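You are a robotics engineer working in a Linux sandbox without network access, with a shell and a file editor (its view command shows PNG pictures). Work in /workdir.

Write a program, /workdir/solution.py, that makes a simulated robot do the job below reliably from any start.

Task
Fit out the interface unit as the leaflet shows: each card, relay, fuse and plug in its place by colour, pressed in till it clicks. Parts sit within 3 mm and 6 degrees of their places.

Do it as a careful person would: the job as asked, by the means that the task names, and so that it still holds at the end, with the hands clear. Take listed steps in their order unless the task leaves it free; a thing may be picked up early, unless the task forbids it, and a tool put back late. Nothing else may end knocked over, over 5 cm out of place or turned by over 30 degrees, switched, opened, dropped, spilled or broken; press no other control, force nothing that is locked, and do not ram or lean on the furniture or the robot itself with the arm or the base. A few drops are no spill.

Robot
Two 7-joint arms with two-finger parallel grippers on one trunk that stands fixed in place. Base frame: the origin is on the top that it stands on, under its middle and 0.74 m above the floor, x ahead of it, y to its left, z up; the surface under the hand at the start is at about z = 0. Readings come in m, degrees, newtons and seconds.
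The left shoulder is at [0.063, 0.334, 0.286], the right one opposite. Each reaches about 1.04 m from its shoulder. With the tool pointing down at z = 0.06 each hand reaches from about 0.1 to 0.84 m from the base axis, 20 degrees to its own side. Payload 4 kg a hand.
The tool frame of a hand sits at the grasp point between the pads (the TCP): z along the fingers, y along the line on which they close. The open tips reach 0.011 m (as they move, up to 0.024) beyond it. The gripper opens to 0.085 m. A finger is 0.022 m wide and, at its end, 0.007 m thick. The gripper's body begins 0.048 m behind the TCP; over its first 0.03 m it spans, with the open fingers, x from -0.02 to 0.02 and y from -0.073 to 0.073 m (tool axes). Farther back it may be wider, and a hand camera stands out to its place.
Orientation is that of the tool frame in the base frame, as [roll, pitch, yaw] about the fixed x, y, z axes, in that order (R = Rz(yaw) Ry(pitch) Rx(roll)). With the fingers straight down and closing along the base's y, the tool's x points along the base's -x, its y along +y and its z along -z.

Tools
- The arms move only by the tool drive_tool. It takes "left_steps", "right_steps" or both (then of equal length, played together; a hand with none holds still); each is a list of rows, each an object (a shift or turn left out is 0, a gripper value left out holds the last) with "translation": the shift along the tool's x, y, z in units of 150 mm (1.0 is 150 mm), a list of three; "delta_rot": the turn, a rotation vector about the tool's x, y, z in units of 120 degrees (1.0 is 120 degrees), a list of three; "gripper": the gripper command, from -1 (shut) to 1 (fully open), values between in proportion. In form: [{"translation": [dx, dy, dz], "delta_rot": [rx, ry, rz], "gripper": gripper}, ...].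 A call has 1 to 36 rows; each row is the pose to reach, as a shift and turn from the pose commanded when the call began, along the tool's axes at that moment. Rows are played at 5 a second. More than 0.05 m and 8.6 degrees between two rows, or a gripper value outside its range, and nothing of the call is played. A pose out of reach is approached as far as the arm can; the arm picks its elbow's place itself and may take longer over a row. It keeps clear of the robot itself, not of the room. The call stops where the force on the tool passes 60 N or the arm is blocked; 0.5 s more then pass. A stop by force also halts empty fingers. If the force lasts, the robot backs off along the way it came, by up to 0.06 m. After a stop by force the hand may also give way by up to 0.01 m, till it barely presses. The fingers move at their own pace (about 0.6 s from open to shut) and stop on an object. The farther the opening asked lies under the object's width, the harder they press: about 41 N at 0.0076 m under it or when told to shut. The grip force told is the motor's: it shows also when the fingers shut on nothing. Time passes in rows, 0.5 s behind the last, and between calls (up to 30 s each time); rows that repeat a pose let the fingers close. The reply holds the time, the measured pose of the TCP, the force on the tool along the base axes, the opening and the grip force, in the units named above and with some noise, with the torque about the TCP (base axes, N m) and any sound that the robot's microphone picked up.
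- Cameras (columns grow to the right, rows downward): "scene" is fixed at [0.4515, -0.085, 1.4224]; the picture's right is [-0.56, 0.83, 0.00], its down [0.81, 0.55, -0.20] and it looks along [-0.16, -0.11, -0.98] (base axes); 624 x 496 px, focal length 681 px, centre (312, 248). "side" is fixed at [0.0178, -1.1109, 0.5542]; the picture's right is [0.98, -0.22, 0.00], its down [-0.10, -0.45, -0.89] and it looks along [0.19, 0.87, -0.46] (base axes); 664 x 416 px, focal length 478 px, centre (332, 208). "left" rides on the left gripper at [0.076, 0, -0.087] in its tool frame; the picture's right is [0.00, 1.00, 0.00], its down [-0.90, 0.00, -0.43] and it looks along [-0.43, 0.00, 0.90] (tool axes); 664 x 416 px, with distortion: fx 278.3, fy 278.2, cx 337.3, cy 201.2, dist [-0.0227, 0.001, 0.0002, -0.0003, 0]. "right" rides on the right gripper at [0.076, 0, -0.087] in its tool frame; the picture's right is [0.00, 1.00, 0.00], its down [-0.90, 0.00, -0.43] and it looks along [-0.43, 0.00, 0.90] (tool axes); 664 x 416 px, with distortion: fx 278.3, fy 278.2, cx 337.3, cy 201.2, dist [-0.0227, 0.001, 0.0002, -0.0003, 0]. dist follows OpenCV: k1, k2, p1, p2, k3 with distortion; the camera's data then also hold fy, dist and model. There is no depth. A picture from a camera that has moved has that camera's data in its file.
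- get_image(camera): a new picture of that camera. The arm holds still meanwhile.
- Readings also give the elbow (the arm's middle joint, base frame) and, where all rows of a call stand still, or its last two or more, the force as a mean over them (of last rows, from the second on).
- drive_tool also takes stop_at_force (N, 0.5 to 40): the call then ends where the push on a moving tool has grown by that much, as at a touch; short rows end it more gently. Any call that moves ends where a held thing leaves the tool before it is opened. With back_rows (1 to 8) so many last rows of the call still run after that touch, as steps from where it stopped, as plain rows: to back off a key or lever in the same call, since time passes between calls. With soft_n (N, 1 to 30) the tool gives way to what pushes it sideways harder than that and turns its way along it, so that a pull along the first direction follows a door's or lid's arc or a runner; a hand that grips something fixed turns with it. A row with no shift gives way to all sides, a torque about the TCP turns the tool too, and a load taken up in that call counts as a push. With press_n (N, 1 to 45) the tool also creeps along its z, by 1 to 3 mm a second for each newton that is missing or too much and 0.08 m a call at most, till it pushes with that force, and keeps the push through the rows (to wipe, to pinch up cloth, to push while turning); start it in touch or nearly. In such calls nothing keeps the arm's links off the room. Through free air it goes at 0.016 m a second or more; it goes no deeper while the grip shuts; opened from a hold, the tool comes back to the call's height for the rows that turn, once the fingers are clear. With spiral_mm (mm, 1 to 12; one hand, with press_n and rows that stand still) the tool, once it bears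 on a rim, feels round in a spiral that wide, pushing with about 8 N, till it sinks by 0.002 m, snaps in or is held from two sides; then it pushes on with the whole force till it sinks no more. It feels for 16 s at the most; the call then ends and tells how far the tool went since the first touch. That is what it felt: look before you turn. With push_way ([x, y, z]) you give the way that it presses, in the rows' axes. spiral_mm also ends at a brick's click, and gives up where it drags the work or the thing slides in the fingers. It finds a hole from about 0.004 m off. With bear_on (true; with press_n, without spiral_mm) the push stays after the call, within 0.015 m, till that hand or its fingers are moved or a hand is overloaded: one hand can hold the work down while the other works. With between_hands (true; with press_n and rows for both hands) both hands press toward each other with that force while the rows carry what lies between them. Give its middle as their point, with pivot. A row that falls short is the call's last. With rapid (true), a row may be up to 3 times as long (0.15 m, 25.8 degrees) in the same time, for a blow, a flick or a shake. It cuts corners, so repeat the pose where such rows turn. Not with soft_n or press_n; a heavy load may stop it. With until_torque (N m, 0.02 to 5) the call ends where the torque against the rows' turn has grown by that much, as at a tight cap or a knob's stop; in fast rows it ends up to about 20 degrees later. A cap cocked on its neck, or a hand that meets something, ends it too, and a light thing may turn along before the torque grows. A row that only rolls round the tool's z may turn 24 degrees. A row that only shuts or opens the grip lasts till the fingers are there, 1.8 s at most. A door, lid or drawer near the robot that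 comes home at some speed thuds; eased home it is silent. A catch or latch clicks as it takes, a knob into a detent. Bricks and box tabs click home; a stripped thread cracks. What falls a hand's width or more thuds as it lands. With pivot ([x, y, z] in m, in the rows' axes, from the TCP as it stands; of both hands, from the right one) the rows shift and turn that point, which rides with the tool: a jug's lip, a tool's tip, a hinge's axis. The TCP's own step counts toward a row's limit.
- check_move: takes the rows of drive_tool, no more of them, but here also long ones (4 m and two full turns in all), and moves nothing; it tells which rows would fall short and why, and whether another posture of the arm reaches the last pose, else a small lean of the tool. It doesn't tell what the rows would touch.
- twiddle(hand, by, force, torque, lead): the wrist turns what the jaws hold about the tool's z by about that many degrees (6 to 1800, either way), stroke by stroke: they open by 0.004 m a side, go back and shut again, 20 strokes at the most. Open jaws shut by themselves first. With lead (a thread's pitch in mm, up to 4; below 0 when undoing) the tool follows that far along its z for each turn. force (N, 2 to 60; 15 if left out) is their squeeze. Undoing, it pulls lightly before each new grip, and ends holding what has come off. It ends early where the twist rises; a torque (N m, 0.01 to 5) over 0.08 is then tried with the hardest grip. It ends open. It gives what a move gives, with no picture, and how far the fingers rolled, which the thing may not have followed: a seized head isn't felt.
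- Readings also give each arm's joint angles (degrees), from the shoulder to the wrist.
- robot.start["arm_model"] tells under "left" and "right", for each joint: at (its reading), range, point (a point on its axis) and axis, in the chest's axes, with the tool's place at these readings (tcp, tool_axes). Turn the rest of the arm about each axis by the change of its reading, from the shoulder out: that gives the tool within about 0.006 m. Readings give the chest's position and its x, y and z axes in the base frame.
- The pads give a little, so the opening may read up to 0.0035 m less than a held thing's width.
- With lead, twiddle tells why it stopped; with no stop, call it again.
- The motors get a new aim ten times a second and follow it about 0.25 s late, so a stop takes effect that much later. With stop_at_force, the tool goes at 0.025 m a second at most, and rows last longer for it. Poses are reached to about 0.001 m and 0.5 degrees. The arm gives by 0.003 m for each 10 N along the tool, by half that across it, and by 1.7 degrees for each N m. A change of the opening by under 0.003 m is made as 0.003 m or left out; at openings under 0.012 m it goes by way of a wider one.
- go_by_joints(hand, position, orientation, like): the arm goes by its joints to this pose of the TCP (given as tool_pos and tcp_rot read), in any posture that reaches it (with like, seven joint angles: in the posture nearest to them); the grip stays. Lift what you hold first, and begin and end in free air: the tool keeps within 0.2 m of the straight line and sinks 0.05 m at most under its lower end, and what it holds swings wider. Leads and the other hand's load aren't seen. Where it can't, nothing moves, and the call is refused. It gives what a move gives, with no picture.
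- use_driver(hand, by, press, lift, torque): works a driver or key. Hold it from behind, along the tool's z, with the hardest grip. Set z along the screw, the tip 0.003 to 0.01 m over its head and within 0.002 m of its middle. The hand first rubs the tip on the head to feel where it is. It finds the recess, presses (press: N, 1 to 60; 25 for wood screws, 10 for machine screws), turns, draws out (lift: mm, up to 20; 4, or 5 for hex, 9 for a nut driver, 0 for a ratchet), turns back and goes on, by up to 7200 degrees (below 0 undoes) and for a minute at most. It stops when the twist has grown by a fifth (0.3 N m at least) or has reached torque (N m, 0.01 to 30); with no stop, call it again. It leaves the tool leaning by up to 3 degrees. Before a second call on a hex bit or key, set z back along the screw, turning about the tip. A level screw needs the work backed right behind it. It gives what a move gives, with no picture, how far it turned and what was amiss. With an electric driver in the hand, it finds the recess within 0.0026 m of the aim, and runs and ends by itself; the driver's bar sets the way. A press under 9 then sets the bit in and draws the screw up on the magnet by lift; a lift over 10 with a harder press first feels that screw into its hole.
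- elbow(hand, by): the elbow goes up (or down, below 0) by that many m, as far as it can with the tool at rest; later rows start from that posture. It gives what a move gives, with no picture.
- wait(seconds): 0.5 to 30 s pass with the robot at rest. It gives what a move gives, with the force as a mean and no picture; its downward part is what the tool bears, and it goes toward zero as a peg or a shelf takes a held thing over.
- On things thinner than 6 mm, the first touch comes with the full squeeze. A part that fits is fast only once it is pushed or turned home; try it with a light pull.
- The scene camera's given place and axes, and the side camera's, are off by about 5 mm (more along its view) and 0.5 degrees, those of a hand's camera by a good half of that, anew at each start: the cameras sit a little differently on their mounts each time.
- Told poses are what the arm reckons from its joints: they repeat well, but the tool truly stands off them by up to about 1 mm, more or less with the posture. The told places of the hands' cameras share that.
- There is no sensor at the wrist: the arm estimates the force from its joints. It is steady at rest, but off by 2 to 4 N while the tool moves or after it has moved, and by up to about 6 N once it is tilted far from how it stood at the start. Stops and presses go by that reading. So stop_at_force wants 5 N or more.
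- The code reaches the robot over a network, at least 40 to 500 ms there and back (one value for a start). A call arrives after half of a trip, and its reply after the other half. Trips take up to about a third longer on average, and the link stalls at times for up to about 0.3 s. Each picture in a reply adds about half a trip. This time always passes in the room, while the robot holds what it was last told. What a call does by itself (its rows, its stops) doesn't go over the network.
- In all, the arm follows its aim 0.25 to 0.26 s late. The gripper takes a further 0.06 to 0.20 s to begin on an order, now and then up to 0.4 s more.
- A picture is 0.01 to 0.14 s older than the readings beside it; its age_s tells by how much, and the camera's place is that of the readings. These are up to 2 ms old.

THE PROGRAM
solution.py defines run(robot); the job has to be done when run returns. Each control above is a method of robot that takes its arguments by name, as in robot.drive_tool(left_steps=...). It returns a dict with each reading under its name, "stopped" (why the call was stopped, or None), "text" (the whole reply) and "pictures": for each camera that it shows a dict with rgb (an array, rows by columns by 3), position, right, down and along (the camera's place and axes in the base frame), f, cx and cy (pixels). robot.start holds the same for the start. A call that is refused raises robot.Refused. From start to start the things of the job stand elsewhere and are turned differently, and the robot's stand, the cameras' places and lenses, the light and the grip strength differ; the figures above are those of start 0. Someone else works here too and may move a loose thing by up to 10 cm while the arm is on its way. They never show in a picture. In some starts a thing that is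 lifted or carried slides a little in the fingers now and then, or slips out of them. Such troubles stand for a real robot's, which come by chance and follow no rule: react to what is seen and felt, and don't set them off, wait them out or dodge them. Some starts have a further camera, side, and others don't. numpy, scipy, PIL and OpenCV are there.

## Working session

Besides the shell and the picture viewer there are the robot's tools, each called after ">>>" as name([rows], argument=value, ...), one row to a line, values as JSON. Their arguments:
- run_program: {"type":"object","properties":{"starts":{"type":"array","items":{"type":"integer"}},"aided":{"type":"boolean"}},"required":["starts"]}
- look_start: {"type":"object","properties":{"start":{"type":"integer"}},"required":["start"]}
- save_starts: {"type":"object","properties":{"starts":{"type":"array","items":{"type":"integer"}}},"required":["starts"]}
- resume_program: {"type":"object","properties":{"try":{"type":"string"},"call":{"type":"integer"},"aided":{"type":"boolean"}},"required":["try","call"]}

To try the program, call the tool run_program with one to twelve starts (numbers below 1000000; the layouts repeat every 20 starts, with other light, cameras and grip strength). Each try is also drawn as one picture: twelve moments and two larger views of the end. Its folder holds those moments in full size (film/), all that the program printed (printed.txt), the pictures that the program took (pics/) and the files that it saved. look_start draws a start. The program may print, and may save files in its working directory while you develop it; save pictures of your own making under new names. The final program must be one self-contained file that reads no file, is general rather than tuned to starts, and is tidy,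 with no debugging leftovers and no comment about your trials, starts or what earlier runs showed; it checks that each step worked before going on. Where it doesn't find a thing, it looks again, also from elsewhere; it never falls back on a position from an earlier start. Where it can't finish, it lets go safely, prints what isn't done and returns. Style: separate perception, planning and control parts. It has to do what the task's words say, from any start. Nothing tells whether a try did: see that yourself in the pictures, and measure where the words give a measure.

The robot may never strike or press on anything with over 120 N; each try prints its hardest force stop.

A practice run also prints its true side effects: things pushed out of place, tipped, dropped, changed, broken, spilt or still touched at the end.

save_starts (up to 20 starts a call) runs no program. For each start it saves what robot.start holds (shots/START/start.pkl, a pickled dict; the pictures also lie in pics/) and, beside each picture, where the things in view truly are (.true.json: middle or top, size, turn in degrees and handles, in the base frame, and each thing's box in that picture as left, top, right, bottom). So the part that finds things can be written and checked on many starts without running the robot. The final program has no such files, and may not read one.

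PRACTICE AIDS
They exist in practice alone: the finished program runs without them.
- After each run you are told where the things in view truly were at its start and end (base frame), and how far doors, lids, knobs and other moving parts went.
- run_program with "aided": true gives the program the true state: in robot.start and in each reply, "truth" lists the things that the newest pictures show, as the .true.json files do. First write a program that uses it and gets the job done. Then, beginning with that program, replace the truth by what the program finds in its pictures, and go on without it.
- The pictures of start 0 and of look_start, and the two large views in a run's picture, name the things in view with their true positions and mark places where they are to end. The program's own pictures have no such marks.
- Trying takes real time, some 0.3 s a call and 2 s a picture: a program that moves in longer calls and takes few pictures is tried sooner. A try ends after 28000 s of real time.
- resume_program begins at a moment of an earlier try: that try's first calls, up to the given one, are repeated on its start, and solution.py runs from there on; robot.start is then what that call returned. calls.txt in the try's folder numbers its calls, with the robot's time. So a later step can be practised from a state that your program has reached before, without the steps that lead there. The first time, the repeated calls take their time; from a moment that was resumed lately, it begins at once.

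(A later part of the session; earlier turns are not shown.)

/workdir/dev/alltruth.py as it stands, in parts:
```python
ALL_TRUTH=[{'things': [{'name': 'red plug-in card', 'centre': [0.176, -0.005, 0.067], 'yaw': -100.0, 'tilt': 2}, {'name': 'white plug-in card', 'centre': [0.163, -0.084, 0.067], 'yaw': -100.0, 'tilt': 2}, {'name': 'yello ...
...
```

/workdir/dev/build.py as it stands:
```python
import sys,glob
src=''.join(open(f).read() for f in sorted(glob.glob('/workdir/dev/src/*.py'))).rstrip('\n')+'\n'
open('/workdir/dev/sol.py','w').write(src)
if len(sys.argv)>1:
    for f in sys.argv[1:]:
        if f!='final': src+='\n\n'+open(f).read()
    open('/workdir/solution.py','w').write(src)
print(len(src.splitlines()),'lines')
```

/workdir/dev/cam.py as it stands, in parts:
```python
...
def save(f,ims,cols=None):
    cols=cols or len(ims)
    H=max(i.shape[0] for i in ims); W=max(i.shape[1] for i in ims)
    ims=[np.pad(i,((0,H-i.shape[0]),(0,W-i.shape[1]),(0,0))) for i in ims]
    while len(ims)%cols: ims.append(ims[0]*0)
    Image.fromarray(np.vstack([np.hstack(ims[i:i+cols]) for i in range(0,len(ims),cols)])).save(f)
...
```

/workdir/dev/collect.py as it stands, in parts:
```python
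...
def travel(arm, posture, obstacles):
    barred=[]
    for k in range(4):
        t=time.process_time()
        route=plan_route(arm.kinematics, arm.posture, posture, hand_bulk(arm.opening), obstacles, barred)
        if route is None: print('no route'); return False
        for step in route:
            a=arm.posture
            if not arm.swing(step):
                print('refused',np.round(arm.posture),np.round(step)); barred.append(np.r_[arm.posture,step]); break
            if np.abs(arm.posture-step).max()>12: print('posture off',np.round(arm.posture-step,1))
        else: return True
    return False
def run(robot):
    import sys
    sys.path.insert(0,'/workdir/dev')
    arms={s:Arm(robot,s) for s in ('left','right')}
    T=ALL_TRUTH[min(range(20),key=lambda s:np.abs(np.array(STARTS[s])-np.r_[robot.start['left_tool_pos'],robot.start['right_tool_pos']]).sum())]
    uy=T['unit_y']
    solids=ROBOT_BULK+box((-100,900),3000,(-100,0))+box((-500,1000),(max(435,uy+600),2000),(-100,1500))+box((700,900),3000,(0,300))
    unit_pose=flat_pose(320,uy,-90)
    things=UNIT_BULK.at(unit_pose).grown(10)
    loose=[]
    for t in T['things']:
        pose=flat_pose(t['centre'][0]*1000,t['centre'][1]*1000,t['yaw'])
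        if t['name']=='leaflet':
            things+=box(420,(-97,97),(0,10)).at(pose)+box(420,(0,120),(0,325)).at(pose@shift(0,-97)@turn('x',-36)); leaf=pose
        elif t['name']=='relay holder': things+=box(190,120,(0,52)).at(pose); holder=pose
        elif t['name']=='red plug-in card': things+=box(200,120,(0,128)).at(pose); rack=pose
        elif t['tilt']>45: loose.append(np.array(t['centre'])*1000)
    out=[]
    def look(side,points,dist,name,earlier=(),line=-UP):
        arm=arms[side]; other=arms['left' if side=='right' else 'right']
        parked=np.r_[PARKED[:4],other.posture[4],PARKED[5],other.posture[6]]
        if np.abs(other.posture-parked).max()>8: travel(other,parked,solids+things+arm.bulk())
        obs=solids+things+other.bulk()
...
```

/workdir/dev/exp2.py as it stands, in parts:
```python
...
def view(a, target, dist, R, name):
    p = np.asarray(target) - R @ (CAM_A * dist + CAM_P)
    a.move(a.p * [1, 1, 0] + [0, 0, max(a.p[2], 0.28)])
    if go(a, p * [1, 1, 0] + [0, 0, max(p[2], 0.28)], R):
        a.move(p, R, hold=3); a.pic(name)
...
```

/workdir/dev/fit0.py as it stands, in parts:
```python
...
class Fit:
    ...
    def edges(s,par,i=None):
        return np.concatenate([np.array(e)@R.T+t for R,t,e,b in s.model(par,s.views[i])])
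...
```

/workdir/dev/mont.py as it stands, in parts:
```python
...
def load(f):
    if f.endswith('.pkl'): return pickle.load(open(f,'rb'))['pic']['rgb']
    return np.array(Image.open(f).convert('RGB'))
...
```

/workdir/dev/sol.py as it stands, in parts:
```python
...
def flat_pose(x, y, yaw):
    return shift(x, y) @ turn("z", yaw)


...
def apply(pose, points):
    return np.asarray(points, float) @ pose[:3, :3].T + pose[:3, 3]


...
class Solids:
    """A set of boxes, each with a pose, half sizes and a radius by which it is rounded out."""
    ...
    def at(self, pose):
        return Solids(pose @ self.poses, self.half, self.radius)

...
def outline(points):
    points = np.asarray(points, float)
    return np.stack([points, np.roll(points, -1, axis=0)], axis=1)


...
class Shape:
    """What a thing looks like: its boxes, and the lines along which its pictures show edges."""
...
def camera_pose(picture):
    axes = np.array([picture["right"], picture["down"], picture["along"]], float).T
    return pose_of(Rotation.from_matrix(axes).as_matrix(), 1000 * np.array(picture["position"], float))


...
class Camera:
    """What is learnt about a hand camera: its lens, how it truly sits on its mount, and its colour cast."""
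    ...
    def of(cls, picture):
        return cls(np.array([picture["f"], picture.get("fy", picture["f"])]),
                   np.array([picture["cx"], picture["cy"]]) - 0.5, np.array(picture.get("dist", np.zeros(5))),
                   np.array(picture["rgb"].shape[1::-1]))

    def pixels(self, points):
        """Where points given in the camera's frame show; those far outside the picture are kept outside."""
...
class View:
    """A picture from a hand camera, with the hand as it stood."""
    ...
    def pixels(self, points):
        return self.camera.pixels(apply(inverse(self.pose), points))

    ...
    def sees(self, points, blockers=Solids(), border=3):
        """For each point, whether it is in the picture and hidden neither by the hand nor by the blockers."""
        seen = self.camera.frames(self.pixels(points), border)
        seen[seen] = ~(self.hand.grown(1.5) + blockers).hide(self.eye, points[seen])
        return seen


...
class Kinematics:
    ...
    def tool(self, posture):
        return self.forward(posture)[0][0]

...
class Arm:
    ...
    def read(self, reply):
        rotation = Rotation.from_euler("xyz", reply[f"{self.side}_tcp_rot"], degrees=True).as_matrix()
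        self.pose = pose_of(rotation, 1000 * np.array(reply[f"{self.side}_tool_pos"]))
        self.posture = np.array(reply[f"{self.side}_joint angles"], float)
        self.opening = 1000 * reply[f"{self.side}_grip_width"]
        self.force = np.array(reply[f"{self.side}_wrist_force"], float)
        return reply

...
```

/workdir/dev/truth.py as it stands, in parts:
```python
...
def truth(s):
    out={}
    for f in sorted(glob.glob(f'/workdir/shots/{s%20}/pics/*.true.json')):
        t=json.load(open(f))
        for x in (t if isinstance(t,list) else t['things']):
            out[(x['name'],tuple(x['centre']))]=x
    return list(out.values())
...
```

View /workdir/view/sheet.png

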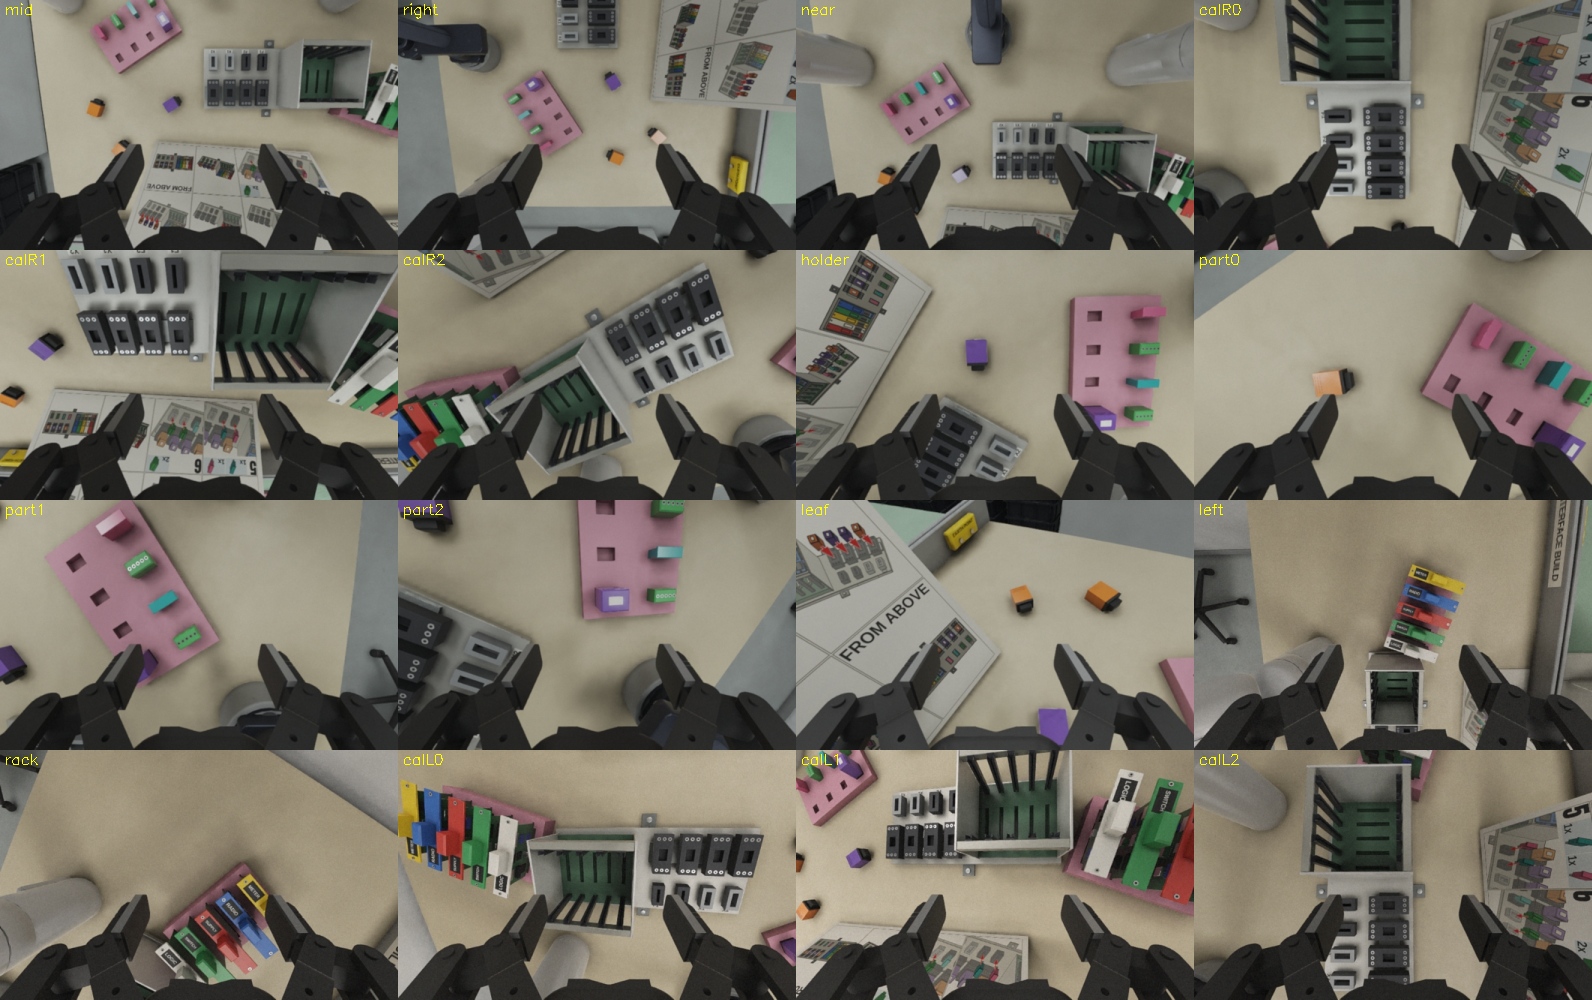

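```bash
cd /workdir; python3 - <<'EOF'
p='dev/collect.py'; s=open(p).read()
old=s[s.index("    T=ALL_TRUTH[min("):s.index("    uy=T[")]
new='''    red=[t for t in robot.start['truth'] if t['name']=='leaflet'][0]['centre']
    T=min(ALL_TRUTH,key=lambda T:min(np.abs(np.array(t['centre'])-red).sum() for t in T['things'] if t['name']=='leaflet'))
'''
s=s.replace(old,new)
s=s.replace("print('refused',","print('refused',LAST[-1],")
s=s.replace("def run(robot):\n","LAST=[]\ndef run(robot):\n    go=robot.go_by_joints\n    def g(**k):\n        try: return go(**k)\n        except robot.Refused as e: LAST.append(str(e)); raise\n    robot.go_by_joints=g\n")
open(p,'w').write(s)
import pickle,glob,sys,numpy as np
sys.path.insert(0,'dev')
for f in sorted(glob.glob('runs/010*/views.pkl')):
    V=pickle.load(open(f,'rb'))
    v=[v for v in V if v['name']=='holder'][0]
    print(f,v['tool'][:3,3].round(),[t['centre'] for t in v['truth'] if t['name']=='relay holder'],len(V))
EOF
python3 dev/build.py dev/alltruth.py dev/collect.py
```

```text
runs/010_start21/views.pkl [ 324. -250.  144.] [[0.3, -0.29, 0.008]] 17
runs/010_start22/views.pkl [ 323. -236.  144.] [[0.3, -0.276, 0.008]] 17
runs/010_start23/views.pkl [277. -50. 144.] [[0.3, -0.09, 0.008]] 20
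runs/010_start24/views.pkl [289. -60. 144.] [[0.3, -0.09, 0.008]] 16
runs/010_start25/views.pkl [ 277. -150.  145.] [[0.223, -0.177, 0.008]] 18
runs/010_start26/views.pkl [289. -60. 144.] [[0.153, -0.159, 0.008]] 16
runs/010_start27/views.pkl [ 277. -531.  144.] [[0.269, -0.461, 0.008]] 18
runs/010_start28/views.pkl [ 301. -526.  144.] [[0.325, -0.485, 0.008]] 17
runs/010_start29/views.pkl [ 276. -150.  144.] [[0.3, -0.19, 0.008]] 18
runs/010_start30/views.pkl [ 116. -120.  144.] [[0.3, -0.19, 0.008]] 16
703 lines
```

>>> run_program(starts=[45,46,50,31,32,33,34,35,36,37,38,39], aided=true)

```text
start 45: the program ran to its end; ended at 80 s after 40 calls; force stops 0; side effects: none; picture: runs/011_start45/film.png
truly, at the start (base frame, m): red plug-in card middle [0.431, 0.428, 0.067], turned -87.0 degrees; white plug-in card middle [0.435, 0.349, 0.067], turned -87.0 degrees; yellow plug-in card middle [0.426, 0.508, 0.067], turned -87.0 degrees; green plug-in card middle [0.433, 0.388, 0.067], turned -87.0 degrees; blue plug-in card middle [0.428, 0.468, 0.067], turned -87.0 degrees; orange relay middle [0.407, -0.206, 0.011], turned -165.0 degrees; purple relay middle [0.237, -0.102, 0.03], turned -76.0 degrees; purple relay middle [0.395, -0.114, 0.011], turned -97.0 degrees; orange relay middle [0.368, -0.318, 0.011], turned -75.0 degrees; pink fuse middle [0.208, -0.252, 0.022], turned -76.0 degrees; teal fuse middle [0.186, -0.162, 0.022], turned -76.0 degrees; green terminal plug middle [0.175, -0.118, 0.022], turned -76.0 degrees; green terminal plug middle [0.197, -0.207, 0.022], turned -76.0 degrees; leaflet middle [0.574, -0.095, 0.133], turned -89.0 degrees; card holder middle [0.431, 0.43, 0.02], turned -87.0 degrees; relay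 holder middle [0.223, -0.177, 0.008], turned -76.0 degrees
truly, at the end (base frame, m): red plug-in card middle [0.431, 0.428, 0.067], turned -87.0 degrees; white plug-in card middle [0.435, 0.349, 0.067], turned -87.0 degrees; yellow plug-in card middle [0.426, 0.508, 0.067], turned -87.0 degrees; green plug-in card middle [0.433, 0.388, 0.067], turned -87.0 degrees; blue plug-in card middle [0.428, 0.468, 0.067], turned -87.0 degrees; orange relay middle [0.407, -0.206, 0.011], turned -165.0 degrees; purple relay middle [0.237, -0.102, 0.03], turned -76.0 degrees; purple relay middle [0.395, -0.114, 0.011], turned -97.0 degrees; orange relay middle [0.368, -0.318, 0.011], turned -75.0 degrees; pink fuse middle [0.208, -0.252, 0.022], turned -76.0 degrees; teal fuse middle [0.186, -0.162, 0.022], turned -76.0 degrees; green terminal plug middle [0.175, -0.118, 0.022], turned -76.0 degrees; green terminal plug middle [0.197, -0.207, 0.022], turned -76.0 degrees; card holder middle [0.431, 0.43, 0.02], turned -87.0 degrees; leaflet middle [0.574, -0.095, 0.133], turned -89.0 degrees; relay holder middle [0.223, -0.177, 0.008], turned -76.0 degrees

start 46: the program ran to its end; ended at 85 s after 40 calls; force stops 0; side effects: none; picture: runs/011_start46/film.png
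truly, at the start (base frame, m): red plug-in card middle [0.334, 0.45, 0.067], turned -109.0 degrees; white plug-in card middle [0.307, 0.374, 0.067], turned -109.0 degrees; yellow plug-in card middle [0.36, 0.525, 0.067], turned -109.0 degrees; green plug-in card middle [0.32, 0.412, 0.067], turned -109.0 degrees; blue plug-in card middle [0.347, 0.488, 0.067], turned -109.0 degrees; orange relay middle [0.447, -0.215, 0.011], turned -42.0 degrees; purple relay middle [0.144, -0.084, 0.03], turned -58.0 degrees; purple relay middle [0.33, -0.073, 0.011], turned -58.0 degrees; orange relay middle [0.339, -0.273, 0.011], turned -24.0 degrees; pink fuse middle [0.163, -0.235, 0.022], turned -58.0 degrees; teal fuse middle [0.114, -0.157, 0.022], turned -58.0 degrees; green terminal plug middle [0.09, -0.118, 0.022], turned -58.0 degrees; green terminal plug middle [0.138, -0.196, 0.022], turned -58.0 degrees; leaflet middle [0.543, 0.079, 0.133], turned -95.0 degrees; card holder middle [0.334, 0.451, 0.02], turned -109.0 degrees; relay holder middle [0.153, -0.159, 0.008], turned -58.0 degrees
truly, at the end (base frame, m): red plug-in card middle [0.334, 0.45, 0.067], turned -109.0 degrees; white plug-in card middle [0.307, 0.374, 0.067], turned -109.0 degrees; yellow plug-in card middle [0.36, 0.525, 0.067], turned -109.0 degrees; green plug-in card middle [0.32, 0.412, 0.067], turned -109.0 degrees; blue plug-in card middle [0.347, 0.488, 0.067], turned -109.0 degrees; orange relay middle [0.447, -0.215, 0.011], turned -42.0 degrees; purple relay middle [0.144, -0.084, 0.03], turned -58.0 degrees; purple relay middle [0.33, -0.073, 0.011], turned -58.0 degrees; orange relay middle [0.339, -0.273, 0.011], turned -24.0 degrees; pink fuse middle [0.163, -0.235, 0.022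], turned -58.0 degrees; teal fuse middle [0.114, -0.157, 0.022], turned -58.0 degrees; green terminal plug middle [0.09, -0.118, 0.022], turned -58.0 degrees; green terminal plug middle [0.138, -0.196, 0.022], turned -58.0 degrees; card holder middle [0.334, 0.451, 0.02], turned -109.0 degrees; leaflet middle [0.543, 0.079, 0.133], turned -95.0 degrees

start 50: the program ran to its end; ended at 96 s after 48 calls; force stops 0; side effects: none; picture: runs/011_start50/film.png
truly, at the start (base frame, m): red plug-in card middle [0.227, 0.461, 0.067], turned -67.0 degrees; white plug-in card middle [0.258, 0.387, 0.067], turned -67.0 degrees; yellow plug-in card middle [0.196, 0.535, 0.067], turned -67.0 degrees; green plug-in card middle [0.243, 0.424, 0.067], turned -67.0 degrees; blue plug-in card middle [0.212, 0.498, 0.067], turned -67.0 degrees; orange relay middle [0.441, -0.154, 0.011], turned 87.0 degrees; purple relay middle [0.332, -0.121, 0.03], turned -90.0 degrees; purple relay middle [0.332, -0.167, 0.03], turned -90.0 degrees; orange relay middle [0.45, -0.262, 0.011], turned -118.0 degrees; pink fuse middle [0.108, -0.248, 0.005], turned 39.0 degrees; teal fuse middle [0.109, -0.123, 0.005], turned -116.0 degrees; green terminal plug middle [0.098, -0.034, 0.008], turned -42.0 degrees; green terminal plug middle [0.268, -0.213, 0.022], turned -90.0 degrees; leaflet middle [0.59, 0.043, 0.133], turned -90.0 degrees; relay holder middle [0.3, -0.19, 0.008], turned -90.0 degrees; card holder middle [0.227, 0.462, 0.02], turned -67.0 degrees
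truly, at the end (base frame, m): red plug-in card middle [0.227, 0.461, 0.067], turned -67.0 degrees; white plug-in card middle [0.258, 0.387, 0.067], turned -67.0 degrees; yellow plug-in card middle [0.196, 0.535, 0.067], turned -67.0 degrees; green plug-in card middle [0.243, 0.424, 0.067], turned -67.0 degrees; blue plug-in card middle [0.212, 0.498, 0.067], turned -67.0 degrees; orange relay middle [0.441, -0.154, 0.011], turned 87.0 degrees; purple relay middle [0.332, -0.121, 0.03], turned -90.0 degrees; purple relay middle [0.332, -0.167, 0.03], turned -90.0 degrees; orange relay middle [0.45, -0.262, 0.011], turned -118.0 degrees; pink fuse middle [0.108, -0.248, 0.005], turned 39.0 degrees; teal fuse middle [0.109, -0.123, 0.005], turned -116.0 degrees; green terminal plug middle [0.098, -0.034, 0.008], turned -42.0 degrees; green terminal plug middle [0.268, -0.213, 0.022], turned -90.0 degrees; leaflet middle [0.59, 0.043, 0.133], turned -90.0 degrees; card holder middle [0.227, 0.462, 0.02], turned -67.0 degrees; relay holder middle [0.3, -0.19, 0.008], turned -90.0 degrees
posture off [18.2 -0.5 18.8  0.6 -0.4  0.   1. ]

start 31: the program ran to its end; ended at 94 s after 49 calls; force stops 0; side effects: none; picture: runs/011_start31/film.png
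truly, at the start (base frame, m): red plug-in card middle [0.291, 0.438, 0.067], turned -95.0 degrees; white plug-in card middle [0.283, 0.359, 0.067], turned -95.0 degrees; yellow plug-in card middle [0.298, 0.518, 0.067], turned -95.0 degrees; green plug-in card middle [0.287, 0.398, 0.067], turned -95.0 degrees; blue plug-in card middle [0.294, 0.478, 0.067], turned -95.0 degrees; orange relay middle [0.332, -0.213, 0.03], turned -90.0 degrees; purple relay middle [0.431, -0.127, 0.011], turned -98.0 degrees; purple relay middle [0.403, -0.189, 0.011], turned -155.0 degrees; orange relay middle [0.312, -0.348, 0.011], turned -3.0 degrees; pink fuse middle [0.096, -0.24, 0.005], turned -142.0 degrees; teal fuse middle [0.193, -0.234, 0.005], turned -41.0 degrees; green terminal plug middle [0.084, -0.105, 0.008], turned -177.0 degrees; green terminal plug middle [0.268, -0.213, 0.022], turned -90.0 degrees; leaflet middle [0.606, -0.003, 0.133], turned -93.0 degrees; card holder middle [0.291, 0.44, 0.02], turned -95.0 degrees; relay holder middle [0.3, -0.19, 0.008], turned -90.0 degrees
truly, at the end (base frame, m): red plug-in card middle [0.291, 0.438, 0.067], turned -95.0 degrees; white plug-in card middle [0.283, 0.359, 0.067], turned -95.0 degrees; yellow plug-in card middle [0.298, 0.518, 0.067], turned -95.0 degrees; green plug-in card middle [0.287, 0.398, 0.067], turned -95.0 degrees; blue plug-in card middle [0.294, 0.478, 0.067], turned -95.0 degrees; orange relay middle [0.332, -0.213, 0.03], turned -90.0 degrees; purple relay middle [0.431, -0.127, 0.011], turned -98.0 degrees; purple relay middle [0.403, -0.189, 0.011], turned -155.0 degrees; orange relay middle [0.312, -0.348, 0.011], turned -3.0 degrees; pink fuse middle [0.096, -0.24, 0.005],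 turned -142.0 degrees; teal fuse middle [0.193, -0.234, 0.005], turned -41.0 degrees; green terminal plug middle [0.084, -0.105, 0.008], turned -177.0 degrees; green terminal plug middle [0.268, -0.213, 0.022], turned -90.0 degrees; leaflet middle [0.606, -0.003, 0.133], turned -93.0 degrees; card holder middle [0.291, 0.44, 0.02], turned -95.0 degrees; relay holder middle [0.3, -0.19, 0.008], turned -90.0 degrees
posture off [19.5 -0.5 19.   0.5  0.3 -0.1 -0.7]

start 32: the program ran to its end; ended at 81 s after 40 calls; force stops 0; side effects: none; picture: runs/011_start32/film.png
truly, at the start (base frame, m): red plug-in card middle [0.261, 0.371, 0.067], turned -96.0 degrees; white plug-in card middle [0.252, 0.291, 0.067], turned -96.0 degrees; yellow plug-in card middle [0.269, 0.45, 0.067], turned -96.0 degrees; green plug-in card middle [0.257, 0.331, 0.067], turned -96.0 degrees; blue plug-in card middle [0.265, 0.411, 0.067], turned -96.0 degrees; orange relay middle [0.334, -0.293, 0.011], turned 101.0 degrees; purple relay middle [0.368, -0.159, 0.011], turned 12.0 degrees; purple relay middle [0.264, -0.169, 0.03], turned -94.0 degrees; orange relay middle [0.393, -0.258, 0.011], turned -146.0 degrees; pink fuse middle [0.168, -0.377, 0.005], turned 134.0 degrees; teal fuse middle [0.2, -0.164, 0.022], turned -94.0 degrees; green terminal plug middle [0.204, -0.118, 0.022], turned -94.0 degrees; green terminal plug middle [0.197, -0.21, 0.022], turned -94.0 degrees; leaflet middle [0.582, -0.121, 0.133], turned -90.0 degrees; relay holder middle [0.23, -0.189, 0.008], turned -94.0 degrees; card holder middle [0.261, 0.373, 0.02], turned -96.0 degrees
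truly, at the end (base frame, m): red plug-in card middle [0.261, 0.371, 0.067], turned -96.0 degrees; white plug-in card middle [0.252, 0.291, 0.067], turned -96.0 degrees; yellow plug-in card middle [0.269, 0.45, 0.067], turned -96.0 degrees; green plug-in card middle [0.257, 0.331, 0.067], turned -96.0 degrees; blue plug-in card middle [0.265, 0.411, 0.067], turned -96.0 degrees; orange relay middle [0.334, -0.293, 0.011], turned 101.0 degrees; purple relay middle [0.368, -0.159, 0.011], turned 12.0 degrees; purple relay middle [0.264, -0.169, 0.03], turned -94.0 degrees; orange relay middle [0.393, -0.258, 0.011], turned -146.0 degrees; pink fuse middle [0.168, -0.377, 0.005], turned 134.0 degrees; teal fuse middle [0.2, -0.164, 0.022], turned -94.0 degrees; green terminal plug middle [0.204, -0.118, 0.022], turned -94.0 degrees; green terminal plug middle [0.197, -0.21, 0.022], turned -94.0 degrees; relay holder middle [0.23, -0.189, 0.008], turned -94.0 degrees; leaflet middle [0.582, -0.121, 0.133], turned -90.0 degrees; card holder middle [0.261, 0.373, 0.02], turned -96.0 degrees

start 33: the program ran to its end; ended at 83 s after 40 calls; force stops 0; side effects: none; picture: runs/011_start33/film.png
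truly, at the start (base frame, m): red plug-in card middle [0.234, 0.558, 0.067], turned -73.0 degrees; white plug-in card middle [0.257, 0.482, 0.067], turned -73.0 degrees; yellow plug-in card middle [0.211, 0.635, 0.067], turned -73.0 degrees; green plug-in card middle [0.245, 0.52, 0.067], turned -73.0 degrees; blue plug-in card middle [0.222, 0.597, 0.067], turned -73.0 degrees; orange relay middle [0.341, -0.126, 0.03], turned -97.0 degrees; purple relay middle [0.352, -0.035, 0.03], turned -97.0 degrees; purple relay middle [0.347, -0.081, 0.03], turned -97.0 degrees; orange relay middle [0.253, -0.275, 0.011], turned 91.0 degrees; pink fuse middle [0.074, -0.164, 0.005], turned -71.0 degrees; teal fuse middle [0.283, -0.073, 0.022], turned -97.0 degrees; green terminal plug middle [0.15, -0.081, 0.008], turned 31.0 degrees; green terminal plug middle [0.277, -0.119, 0.022], turned -97.0 degrees; leaflet middle [0.547, -0.041, 0.133], turned -102.0 degrees; relay holder middle [0.312, -0.1, 0.008], turned -97.0 degrees; card holder middle [0.233, 0.56, 0.02], turned -73.0 degrees
truly, at the end (base frame, m): red plug-in card middle [0.234, 0.558, 0.067], turned -73.0 degrees; white plug-in card middle [0.257, 0.482, 0.067], turned -73.0 degrees; yellow plug-in card middle [0.211, 0.635, 0.067], turned -73.0 degrees; green plug-in card middle [0.245, 0.52, 0.067], turned -73.0 degrees; blue plug-in card middle [0.222, 0.597, 0.067], turned -73.0 degrees; orange relay middle [0.341, -0.126, 0.03], turned -97.0 degrees; purple relay middle [0.352, -0.035, 0.03], turned -97.0 degrees; purple relay middle [0.347, -0.081, 0.03], turned -97.0 degrees; orange relay middle [0.253, -0.275, 0.011], turned 91.0 degrees; pink fuse middle [0.074, -0.164, 0.005], turned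 -71.0 degrees; teal fuse middle [0.283, -0.073, 0.022], turned -97.0 degrees; green terminal plug middle [0.15, -0.081, 0.008], turned 31.0 degrees; green terminal plug middle [0.277, -0.119, 0.022], turned -97.0 degrees; relay holder middle [0.312, -0.1, 0.008], turned -97.0 degrees; leaflet middle [0.563, -0.042, 0.133], turned -104.0 degrees; card holder middle [0.233, 0.56, 0.02], turned -73.0 degrees

start 34: the program ran to its end; ended at 102 s after 48 calls; force stops 0; side effects: none; picture: runs/011_start34/film.png
truly, at the start (base frame, m): red plug-in card middle [0.342, 0.464, 0.067], turned -107.0 degrees; white plug-in card middle [0.318, 0.387, 0.067], turned -107.0 degrees; yellow plug-in card middle [0.365, 0.54, 0.067], turned -107.0 degrees; green plug-in card middle [0.33, 0.425, 0.067], turned -107.0 degrees; blue plug-in card middle [0.353, 0.502, 0.067], turned -107.0 degrees; orange relay middle [0.455, -0.118, 0.011], turned 46.0 degrees; purple relay middle [0.332, -0.121, 0.03], turned -90.0 degrees; purple relay middle [0.388, -0.191, 0.011], turned -93.0 degrees; orange relay middle [0.332, -0.259, 0.03], turned -90.0 degrees; pink fuse middle [0.283, -0.368, 0.005], turned 108.0 degrees; teal fuse middle [0.268, -0.167, 0.022], turned -90.0 degrees; green terminal plug middle [0.108, 0.004, 0.008], turned 72.0 degrees; green terminal plug middle [0.198, -0.096, 0.008], turned -117.0 degrees; leaflet middle [0.608, 0.029, 0.133], turned -88.0 degrees; card holder middle [0.342, 0.465, 0.02], turned -107.0 degrees; relay holder middle [0.3, -0.19, 0.008], turned -90.0 degrees
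truly, at the end (base frame, m): red plug-in card middle [0.342, 0.464, 0.067], turned -107.0 degrees; white plug-in card middle [0.318, 0.387, 0.067], turned -107.0 degrees; yellow plug-in card middle [0.365, 0.54, 0.067], turned -107.0 degrees; green plug-in card middle [0.33, 0.425, 0.067], turned -107.0 degrees; blue plug-in card middle [0.353, 0.502, 0.067], turned -107.0 degrees; orange relay middle [0.455, -0.118, 0.011], turned 46.0 degrees; purple relay middle [0.332, -0.121, 0.03], turned -90.0 degrees; purple relay middle [0.388, -0.191, 0.011], turned -93.0 degrees; orange relay middle [0.332, -0.259, 0.03], turned -90.0 degrees; pink fuse middle [0.283, -0.368, 0.005], turned 108.0 degrees; teal fuse middle [0.268, -0.167, 0.022], turned -90.0 degrees; green terminal plug middle [0.108, 0.004, 0.008], turned 72.0 degrees; green terminal plug middle [0.198, -0.096, 0.008], turned -117.0 degrees; leaflet middle [0.608, 0.029, 0.133], turned -88.0 degrees; card holder middle [0.342, 0.465, 0.02], turned -107.0 degrees; relay holder middle [0.3, -0.19, 0.008], turned -90.0 degrees
posture off [-18.3   0.6 -18.   -0.6  -0.1  -0.    0.2]

start 35: the program ran to its end; ended at 93 s after 41 calls; force stops 0; side effects: none; picture: runs/011_start35/film.png
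truly, at the start (base frame, m): red plug-in card middle [0.31, 0.315, 0.067], turned -123.0 degrees; white plug-in card middle [0.266, 0.248, 0.067], turned -123.0 degrees; yellow plug-in card middle [0.354, 0.381, 0.067], turned -123.0 degrees; green plug-in card middle [0.288, 0.281, 0.067], turned -123.0 degrees; blue plug-in card middle [0.332, 0.348, 0.067], turned -123.0 degrees; orange relay middle [0.368, -0.294, 0.03], turned -97.0 degrees; purple relay middle [0.379, -0.203, 0.03], turned -97.0 degrees; purple relay middle [0.373, -0.249, 0.03], turned -97.0 degrees; orange relay middle [0.437, -0.424, 0.011], turned 120.0 degrees; pink fuse middle [0.226, -0.34, 0.005], turned 176.0 degrees; teal fuse middle [0.31, -0.241, 0.022], turned -97.0 degrees; green terminal plug middle [0.139, -0.123, 0.008], turned -86.0 degrees; green terminal plug middle [0.304, -0.286, 0.022], turned -97.0 degrees; leaflet middle [0.537, -0.134, 0.133], turned -94.0 degrees; relay holder middle [0.339, -0.267, 0.008], turned -97.0 degrees; card holder middle [0.311, 0.316, 0.02], turned -123.0 degrees
truly, at the end (base frame, m): red plug-in card middle [0.31, 0.315, 0.067], turned -123.0 degrees; white plug-in card middle [0.266, 0.248, 0.067], turned -123.0 degrees; yellow plug-in card middle [0.354, 0.381, 0.067], turned -123.0 degrees; green plug-in card middle [0.288, 0.281, 0.067], turned -123.0 degrees; blue plug-in card middle [0.332, 0.348, 0.067], turned -123.0 degrees; orange relay middle [0.368, -0.294, 0.03], turned -97.0 degrees; purple relay middle [0.379, -0.203, 0.03], turned -97.0 degrees; purple relay middle [0.373, -0.249, 0.03], turned -97.0 degrees; orange relay middle [0.437, -0.424, 0.011], turned 120.0 degrees; pink fuse middle [0.226, -0.34, 0.005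], turned 176.0 degrees; teal fuse middle [0.31, -0.241, 0.022], turned -97.0 degrees; green terminal plug middle [0.139, -0.123, 0.008], turned -86.0 degrees; green terminal plug middle [0.304, -0.286, 0.022], turned -97.0 degrees; leaflet middle [0.541, -0.135, 0.133], turned -93.0 degrees; card holder middle [0.311, 0.316, 0.02], turned -123.0 degrees; relay holder middle [0.339, -0.267, 0.008], turned -97.0 degrees

start 36: the program ran to its end; ended at 100 s after 50 calls; force stops 0; side effects: none; picture: runs/011_start36/film.png
truly, at the start (base frame, m): red plug-in card middle [0.179, 0.103, 0.067], turned -72.0 degrees; white plug-in card middle [0.204, 0.026, 0.067], turned -72.0 degrees; yellow plug-in card middle [0.155, 0.179, 0.067], turned -72.0 degrees; green plug-in card middle [0.192, 0.065, 0.067], turned -72.0 degrees; blue plug-in card middle [0.167, 0.141, 0.067], turned -72.0 degrees; orange relay middle [0.41, -0.495, 0.011], turned 70.0 degrees; purple relay middle [0.41, -0.418, 0.011], turned -122.0 degrees; purple relay middle [0.332, -0.467, 0.03], turned -90.0 degrees; orange relay middle [0.493, -0.56, 0.011], turned -45.0 degrees; pink fuse middle [0.427, -0.599, 0.005], turned 15.0 degrees; teal fuse middle [0.089, -0.448, 0.005], turned 19.0 degrees; green terminal plug middle [0.268, -0.421, 0.022], turned -90.0 degrees; green terminal plug middle [0.268, -0.513, 0.022], turned -90.0 degrees; leaflet middle [0.587, -0.299, 0.133], turned -94.0 degrees; relay holder middle [0.3, -0.49, 0.008], turned -90.0 degrees
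truly, at the end (base frame, m): red plug-in card middle [0.179, 0.103, 0.067], turned -72.0 degrees; white plug-in card middle [0.204, 0.026, 0.067], turned -72.0 degrees; yellow plug-in card middle [0.155, 0.179, 0.067], turned -72.0 degrees; green plug-in card middle [0.192, 0.065, 0.067], turned -72.0 degrees; blue plug-in card middle [0.167, 0.141, 0.067], turned -72.0 degrees; orange relay middle [0.41, -0.495, 0.011], turned 70.0 degrees; purple relay middle [0.41, -0.418, 0.011], turned -122.0 degrees; purple relay middle [0.332, -0.467, 0.03], turned -90.0 degrees; orange relay middle [0.493, -0.56, 0.011], turned -45.0 degrees; pink fuse middle [0.427, -0.599, 0.005], turned 15.0 degrees; teal fuse middle [0.089, -0.448, 0.005], turned 19.0 degrees; green terminal plug middle [0.268, -0.421, 0.022], turned -90.0 degrees; green terminal plug middle [0.268, -0.513, 0.022], turned -90.0 degrees; card holder middle [0.179, 0.104, 0.02], turned -72.0 degrees; leaflet middle [0.587, -0.299, 0.133], turned -94.0 degrees; relay holder middle [0.3, -0.49, 0.008], turned -90.0 degrees

start 37: the program ran to its end; ended at 92 s after 44 calls; force stops 0; side effects: none; picture: runs/011_start37/film.png
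truly, at the start (base frame, m): red plug-in card middle [0.225, 0.327, 0.067], turned -114.0 degrees; white plug-in card middle [0.192, 0.254, 0.067], turned -114.0 degrees; yellow plug-in card middle [0.258, 0.4, 0.067], turned -114.0 degrees; green plug-in card middle [0.209, 0.291, 0.067], turned -114.0 degrees; blue plug-in card middle [0.241, 0.364, 0.067], turned -114.0 degrees; orange relay middle [0.329, -0.27, 0.03], turned -88.0 degrees; purple relay middle [0.326, -0.178, 0.03], turned -88.0 degrees; purple relay middle [0.327, -0.224, 0.03], turned -88.0 degrees; orange relay middle [0.404, -0.298, 0.011], turned -65.0 degrees; pink fuse middle [0.279, -0.378, 0.005], turned 10.0 degrees; teal fuse middle [0.145, -0.313, 0.005], turned 103.0 degrees; green terminal plug middle [0.132, -0.211, 0.008], turned 125.0 degrees; green terminal plug middle [0.265, -0.271, 0.022], turned -88.0 degrees; leaflet middle [0.571, -0.199, 0.133], turned -85.0 degrees; relay holder middle [0.296, -0.247, 0.008], turned -88.0 degrees; card holder middle [0.226, 0.329, 0.02], turned -114.0 degrees
truly, at the end (base frame, m): red plug-in card middle [0.225, 0.327, 0.067], turned -114.0 degrees; white plug-in card middle [0.192, 0.254, 0.067], turned -114.0 degrees; yellow plug-in card middle [0.258, 0.4, 0.067], turned -114.0 degrees; green plug-in card middle [0.209, 0.291, 0.067], turned -114.0 degrees; blue plug-in card middle [0.241, 0.364, 0.067], turned -114.0 degrees; orange relay middle [0.329, -0.27, 0.03], turned -88.0 degrees; purple relay middle [0.326, -0.178, 0.03], turned -88.0 degrees; purple relay middle [0.327, -0.224, 0.03], turned -88.0 degrees; orange relay middle [0.404, -0.298, 0.011], turned -65.0 degrees; pink fuse middle [0.279, -0.378, 0.005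], turned 10.0 degrees; teal fuse middle [0.145, -0.313, 0.005], turned 103.0 degrees; green terminal plug middle [0.132, -0.211, 0.008], turned 125.0 degrees; green terminal plug middle [0.265, -0.271, 0.022], turned -88.0 degrees; card holder middle [0.226, 0.329, 0.02], turned -114.0 degrees; relay holder middle [0.296, -0.247, 0.008], turned -88.0 degrees; leaflet middle [0.571, -0.199, 0.133], turned -85.0 degrees

start 38: the program ran to its end; ended at 84 s after 43 calls; force stops 0; side effects: none; picture: runs/011_start38/film.png
truly, at the start (base frame, m): red plug-in card middle [0.212, 0.429, 0.067], turned -93.0 degrees; white plug-in card middle [0.208, 0.349, 0.067], turned -93.0 degrees; yellow plug-in card middle [0.217, 0.509, 0.067], turned -93.0 degrees; green plug-in card middle [0.21, 0.389, 0.067], turned -93.0 degrees; blue plug-in card middle [0.215, 0.469, 0.067], turned -93.0 degrees; orange relay middle [0.391, -0.216, 0.011], turned -87.0 degrees; purple relay middle [0.422, -0.132, 0.011], turned 49.0 degrees; purple relay middle [0.332, -0.167, 0.03], turned -90.0 degrees; orange relay middle [0.357, -0.316, 0.011], turned 161.0 degrees; pink fuse middle [0.091, -0.228, 0.005], turned -175.0 degrees; teal fuse middle [0.268, -0.167, 0.022], turned -90.0 degrees; green terminal plug middle [0.21, -0.077, 0.008], turned 11.0 degrees; green terminal plug middle [0.268, -0.213, 0.022], turned -90.0 degrees; leaflet middle [0.567, -0.131, 0.133], turned -89.0 degrees; relay holder middle [0.3, -0.19, 0.008], turned -90.0 degrees; card holder middle [0.212, 0.431, 0.02], turned -93.0 degrees
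truly, at the end (base frame, m): red plug-in card middle [0.212, 0.429, 0.067], turned -93.0 degrees; white plug-in card middle [0.208, 0.349, 0.067], turned -93.0 degrees; yellow plug-in card middle [0.217, 0.509, 0.067], turned -93.0 degrees; green plug-in card middle [0.21, 0.389, 0.067], turned -93.0 degrees; blue plug-in card middle [0.215, 0.469, 0.067], turned -93.0 degrees; orange relay middle [0.391, -0.216, 0.011], turned -87.0 degrees; purple relay middle [0.422, -0.132, 0.011], turned 49.0 degrees; purple relay middle [0.332, -0.167, 0.03], turned -90.0 degrees; orange relay middle [0.357, -0.316, 0.011], turned 161.0 degrees; pink fuse middle [0.091, -0.228, 0.005], turned -175.0 degrees; teal fuse middle [0.268, -0.167, 0.022], turned -90.0 degrees; green terminal plug middle [0.21, -0.077, 0.008], turned 11.0 degrees; green terminal plug middle [0.268, -0.213, 0.022], turned -90.0 degrees; card holder middle [0.212, 0.431, 0.02], turned -93.0 degrees; leaflet middle [0.567, -0.131, 0.133], turned -89.0 degrees; relay holder middle [0.3, -0.19, 0.008], turned -90.0 degrees
posture off [23.6 -0.6 23.9  0.6  0.1  0.2  0.3]

start 39: the program ran to its end; ended at 84 s after 48 calls; force stops 0; side effects: none; picture: runs/011_start39/film.png
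truly, at the start (base frame, m): red plug-in card middle [0.206, 0.551, 0.067], turned -58.0 degrees; white plug-in card middle [0.249, 0.484, 0.067], turned -58.0 degrees; yellow plug-in card middle [0.163, 0.619, 0.067], turned -58.0 degrees; green plug-in card middle [0.228, 0.518, 0.067], turned -58.0 degrees; blue plug-in card middle [0.185, 0.585, 0.067], turned -58.0 degrees; orange relay middle [0.385, -0.11, 0.011], turned -75.0 degrees; purple relay middle [0.332, -0.021, 0.03], turned -90.0 degrees; purple relay middle [0.376, -0.047, 0.011], turned 85.0 degrees; orange relay middle [0.398, -0.182, 0.011], turned 132.0 degrees; pink fuse middle [0.151, -0.137, 0.005], turned 94.0 degrees; teal fuse middle [0.193, 0.019, 0.005], turned -113.0 degrees; green terminal plug middle [0.105, 0.012, 0.008], turned -110.0 degrees; green terminal plug middle [0.142, -0.046, 0.008], turned 29.0 degrees; leaflet middle [0.571, 0.007, 0.133], turned -81.0 degrees; relay holder middle [0.3, -0.09, 0.008], turned -90.0 degrees; card holder middle [0.205, 0.553, 0.02], turned -58.0 degrees
truly, at the end (base frame, m): red plug-in card middle [0.206, 0.551, 0.067], turned -58.0 degrees; white plug-in card middle [0.249, 0.484, 0.067], turned -58.0 degrees; yellow plug-in card middle [0.163, 0.619, 0.067], turned -58.0 degrees; green plug-in card middle [0.228, 0.518, 0.067], turned -58.0 degrees; blue plug-in card middle [0.185, 0.585, 0.067], turned -58.0 degrees; orange relay middle [0.385, -0.11, 0.011], turned -75.0 degrees; purple relay middle [0.332, -0.021, 0.03], turned -90.0 degrees; purple relay middle [0.376, -0.047, 0.011], turned 85.0 degrees; orange relay middle [0.398, -0.182, 0.011], turned 132.0 degrees; pink fuse middle [0.151, -0.137, 0.005], turned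 94.0 degrees; teal fuse middle [0.193, 0.019, 0.005], turned -113.0 degrees; green terminal plug middle [0.105, 0.012, 0.008], turned -110.0 degrees; green terminal plug middle [0.142, -0.046, 0.008], turned 29.0 degrees; leaflet middle [0.571, 0.007, 0.133], turned -81.0 degrees; relay holder middle [0.3, -0.09, 0.008], turned -90.0 degrees; card holder middle [0.205, 0.553, 0.02], turned -58.0 degrees
```

```bash
cd /workdir; cat > dev/d.py <<'EOF'
import sys,pickle,glob,numpy as np,cv2,time
sys.path.insert(0,'/workdir/dev')
import subprocess; subprocess.run([sys.executable,'/workdir/dev/build.py'],stdout=subprocess.DEVNULL)
from sol import *
import sol
from cam import save
np.set_printoptions(suppress=True,linewidth=200,precision=2)
RUNS={}
for f in ['runs/009_start0']+sorted(glob.glob('/workdir/runs/010_*'))+sorted(glob.glob('/workdir/runs/011_*')):
    s=int(f.split('start')[-1])
    if s not in (25,26,30): RUNS[s%20]=f if f[0]=='/' else '/workdir/'+f
def load(k):
    V=pickle.load(open(RUNS[k]+'/views.pkl','rb')); cams={}; out={}; truth={}
    for v in V:
        c=cams.setdefault(v['side'],Camera.of(v['pic']))
        w=View(c,v['pic']['rgb'].astype(np.float32),camera_pose(v['pic']),v['tool'],v['opening']); w.side=v['side']; w.truth=v['truth']; w.name=v['name']
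        out[v['name']]=w
        for t in v['truth']: truth.setdefault((t['name'],tuple(t['centre'])) if t['name']!='leaflet' else 'leaflet',t)
    return out,list(truth.values())
def draw(view,items,sc=2,crop=None,gamma=0.8,dots=False):
    im=cv2.resize((255*(np.clip(view.image,0,255)/255)**gamma).astype(np.uint8),None,fx=sc,fy=sc,interpolation=cv2.INTER_CUBIC)
    allp=[]
    for shape,pose,*col in items:
        col=col[0] if col else (255,0,0)
        E=apply(pose,shape.edges.reshape(-1,3)).reshape(-1,2,3)
        P=np.concatenate([np.linspace(a,b,int(np.linalg.norm(view.pixels(a)-view.pixels(b)).clip(0,600)*sc/5)+2) for a,b in E])
        P=P[view.sees(P,shape.solids.at(pose))]
        uv=(view.pixels(P)+0.5)*sc-0.5; allp.append(uv)
        for p in uv: cv2.circle(im,(int(p[0]*16),int(p[1]*16)),9,col,-1,cv2.LINE_AA,4)
    if crop:
        uv=np.concatenate(allp)
        if len(uv):
            c=(uv.min(0)+uv.max(0))/2; x0=int(np.clip(c[0]-crop/2,0,im.shape[1]-crop)); y0=int(np.clip(c[1]-crop/2,0,im.shape[0]-crop)); im=im[y0:y0+crop,x0:x0+crop]
        else: im=im[:crop,:crop]
    return np.ascontiguousarray(im)
def label(im,t): cv2.putText(im,str(t),(3,13),0,0.45,(255,255,0),1,cv2.LINE_AA); return im
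def tpose(t): return flat_pose(t['centre'][0]*1000,t['centre'][1]*1000,t['yaw'])
EOF
cat > /tmp/a.py <<'EOF'
from d import *
ims=[]
for k in (13,15):
    V,T=load(k)
    print([(n,[t['centre'][0] for t in v.truth if t['name']=='leaflet']) for n,v in V.items()])
    lf=tpose([t for t in T if t['name']=='leaflet'][0])
    S=Shape(Solids(),outline([(-210,-96.5,0),(210,-96.5,0),(210,96.5,265),(-210,96.5,265)]))
    for n in ('mid','right','leaf'): ims.append(draw(V[n],[(S,lf)],0.8)); print(V[n].tool.round(2)[:3].tolist() if n=='leaf' else '')
save('/workdir/view/a.png',ims,3)
EOF
PYTHONPATH=dev python3 /tmp/a.py; cat runs/011_start33/calls.txt | tr '\n' ';'
```

```text
1 5.0 s go_by_joints;2 7.2 s go_by_joints;3 7.4 s get_image;4 11.6 s go_by_joints;5 11.8 s get_image;6 15.2 s go_by_joints;7 15.3 s get_image;8 20.3 s go_by_joints;9 20.5 s get_image;10 24.5 s go_by_joints;11 24.6 s get_image;12 35.8 s go_by_joints;13 36.0 s get_image;14 38.8 s go_by_joints;15 39.0 s get_image;16 41.5 s go_by_joints;17 41.7 s get_image;18 43.9 s go_by_joints;19 45.9 s go_by_joints;20 46.1 s get_image;21 48.9 s go_by_joints;22 49.1 s get_image;23 51.2 s go_by_joints;24 52.9 s go_by_joints;25 53.1 s get_image;26 56.0 s go_by_joints;27 59.1 s go_by_joints;28 61.7 s go_by_joints;29 64.2 s go_by_joints;30 64.4 s get_image;31 66.5 s go_by_joints;32 66.7 s get_image;33 69.2 s go_by_joints;34 71.8 s go_by_joints;35 72.0 s get_image;36 75.7 s go_by_joints;37 79.2 s go_by_joints;38 79.3 s get_image;39 82.8 s go_by_joints;40 83.0 s get_image;Traceback (most recent call last):
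  File "/tmp/a.py", line 1, in <module>
    from d import *
  File "/workdir/dev/d.py", line 1, in <module>
    import sys,pickle,glob,numpy as np,cv2,time
ModuleNotFoundError: No module named 'cv2'
```

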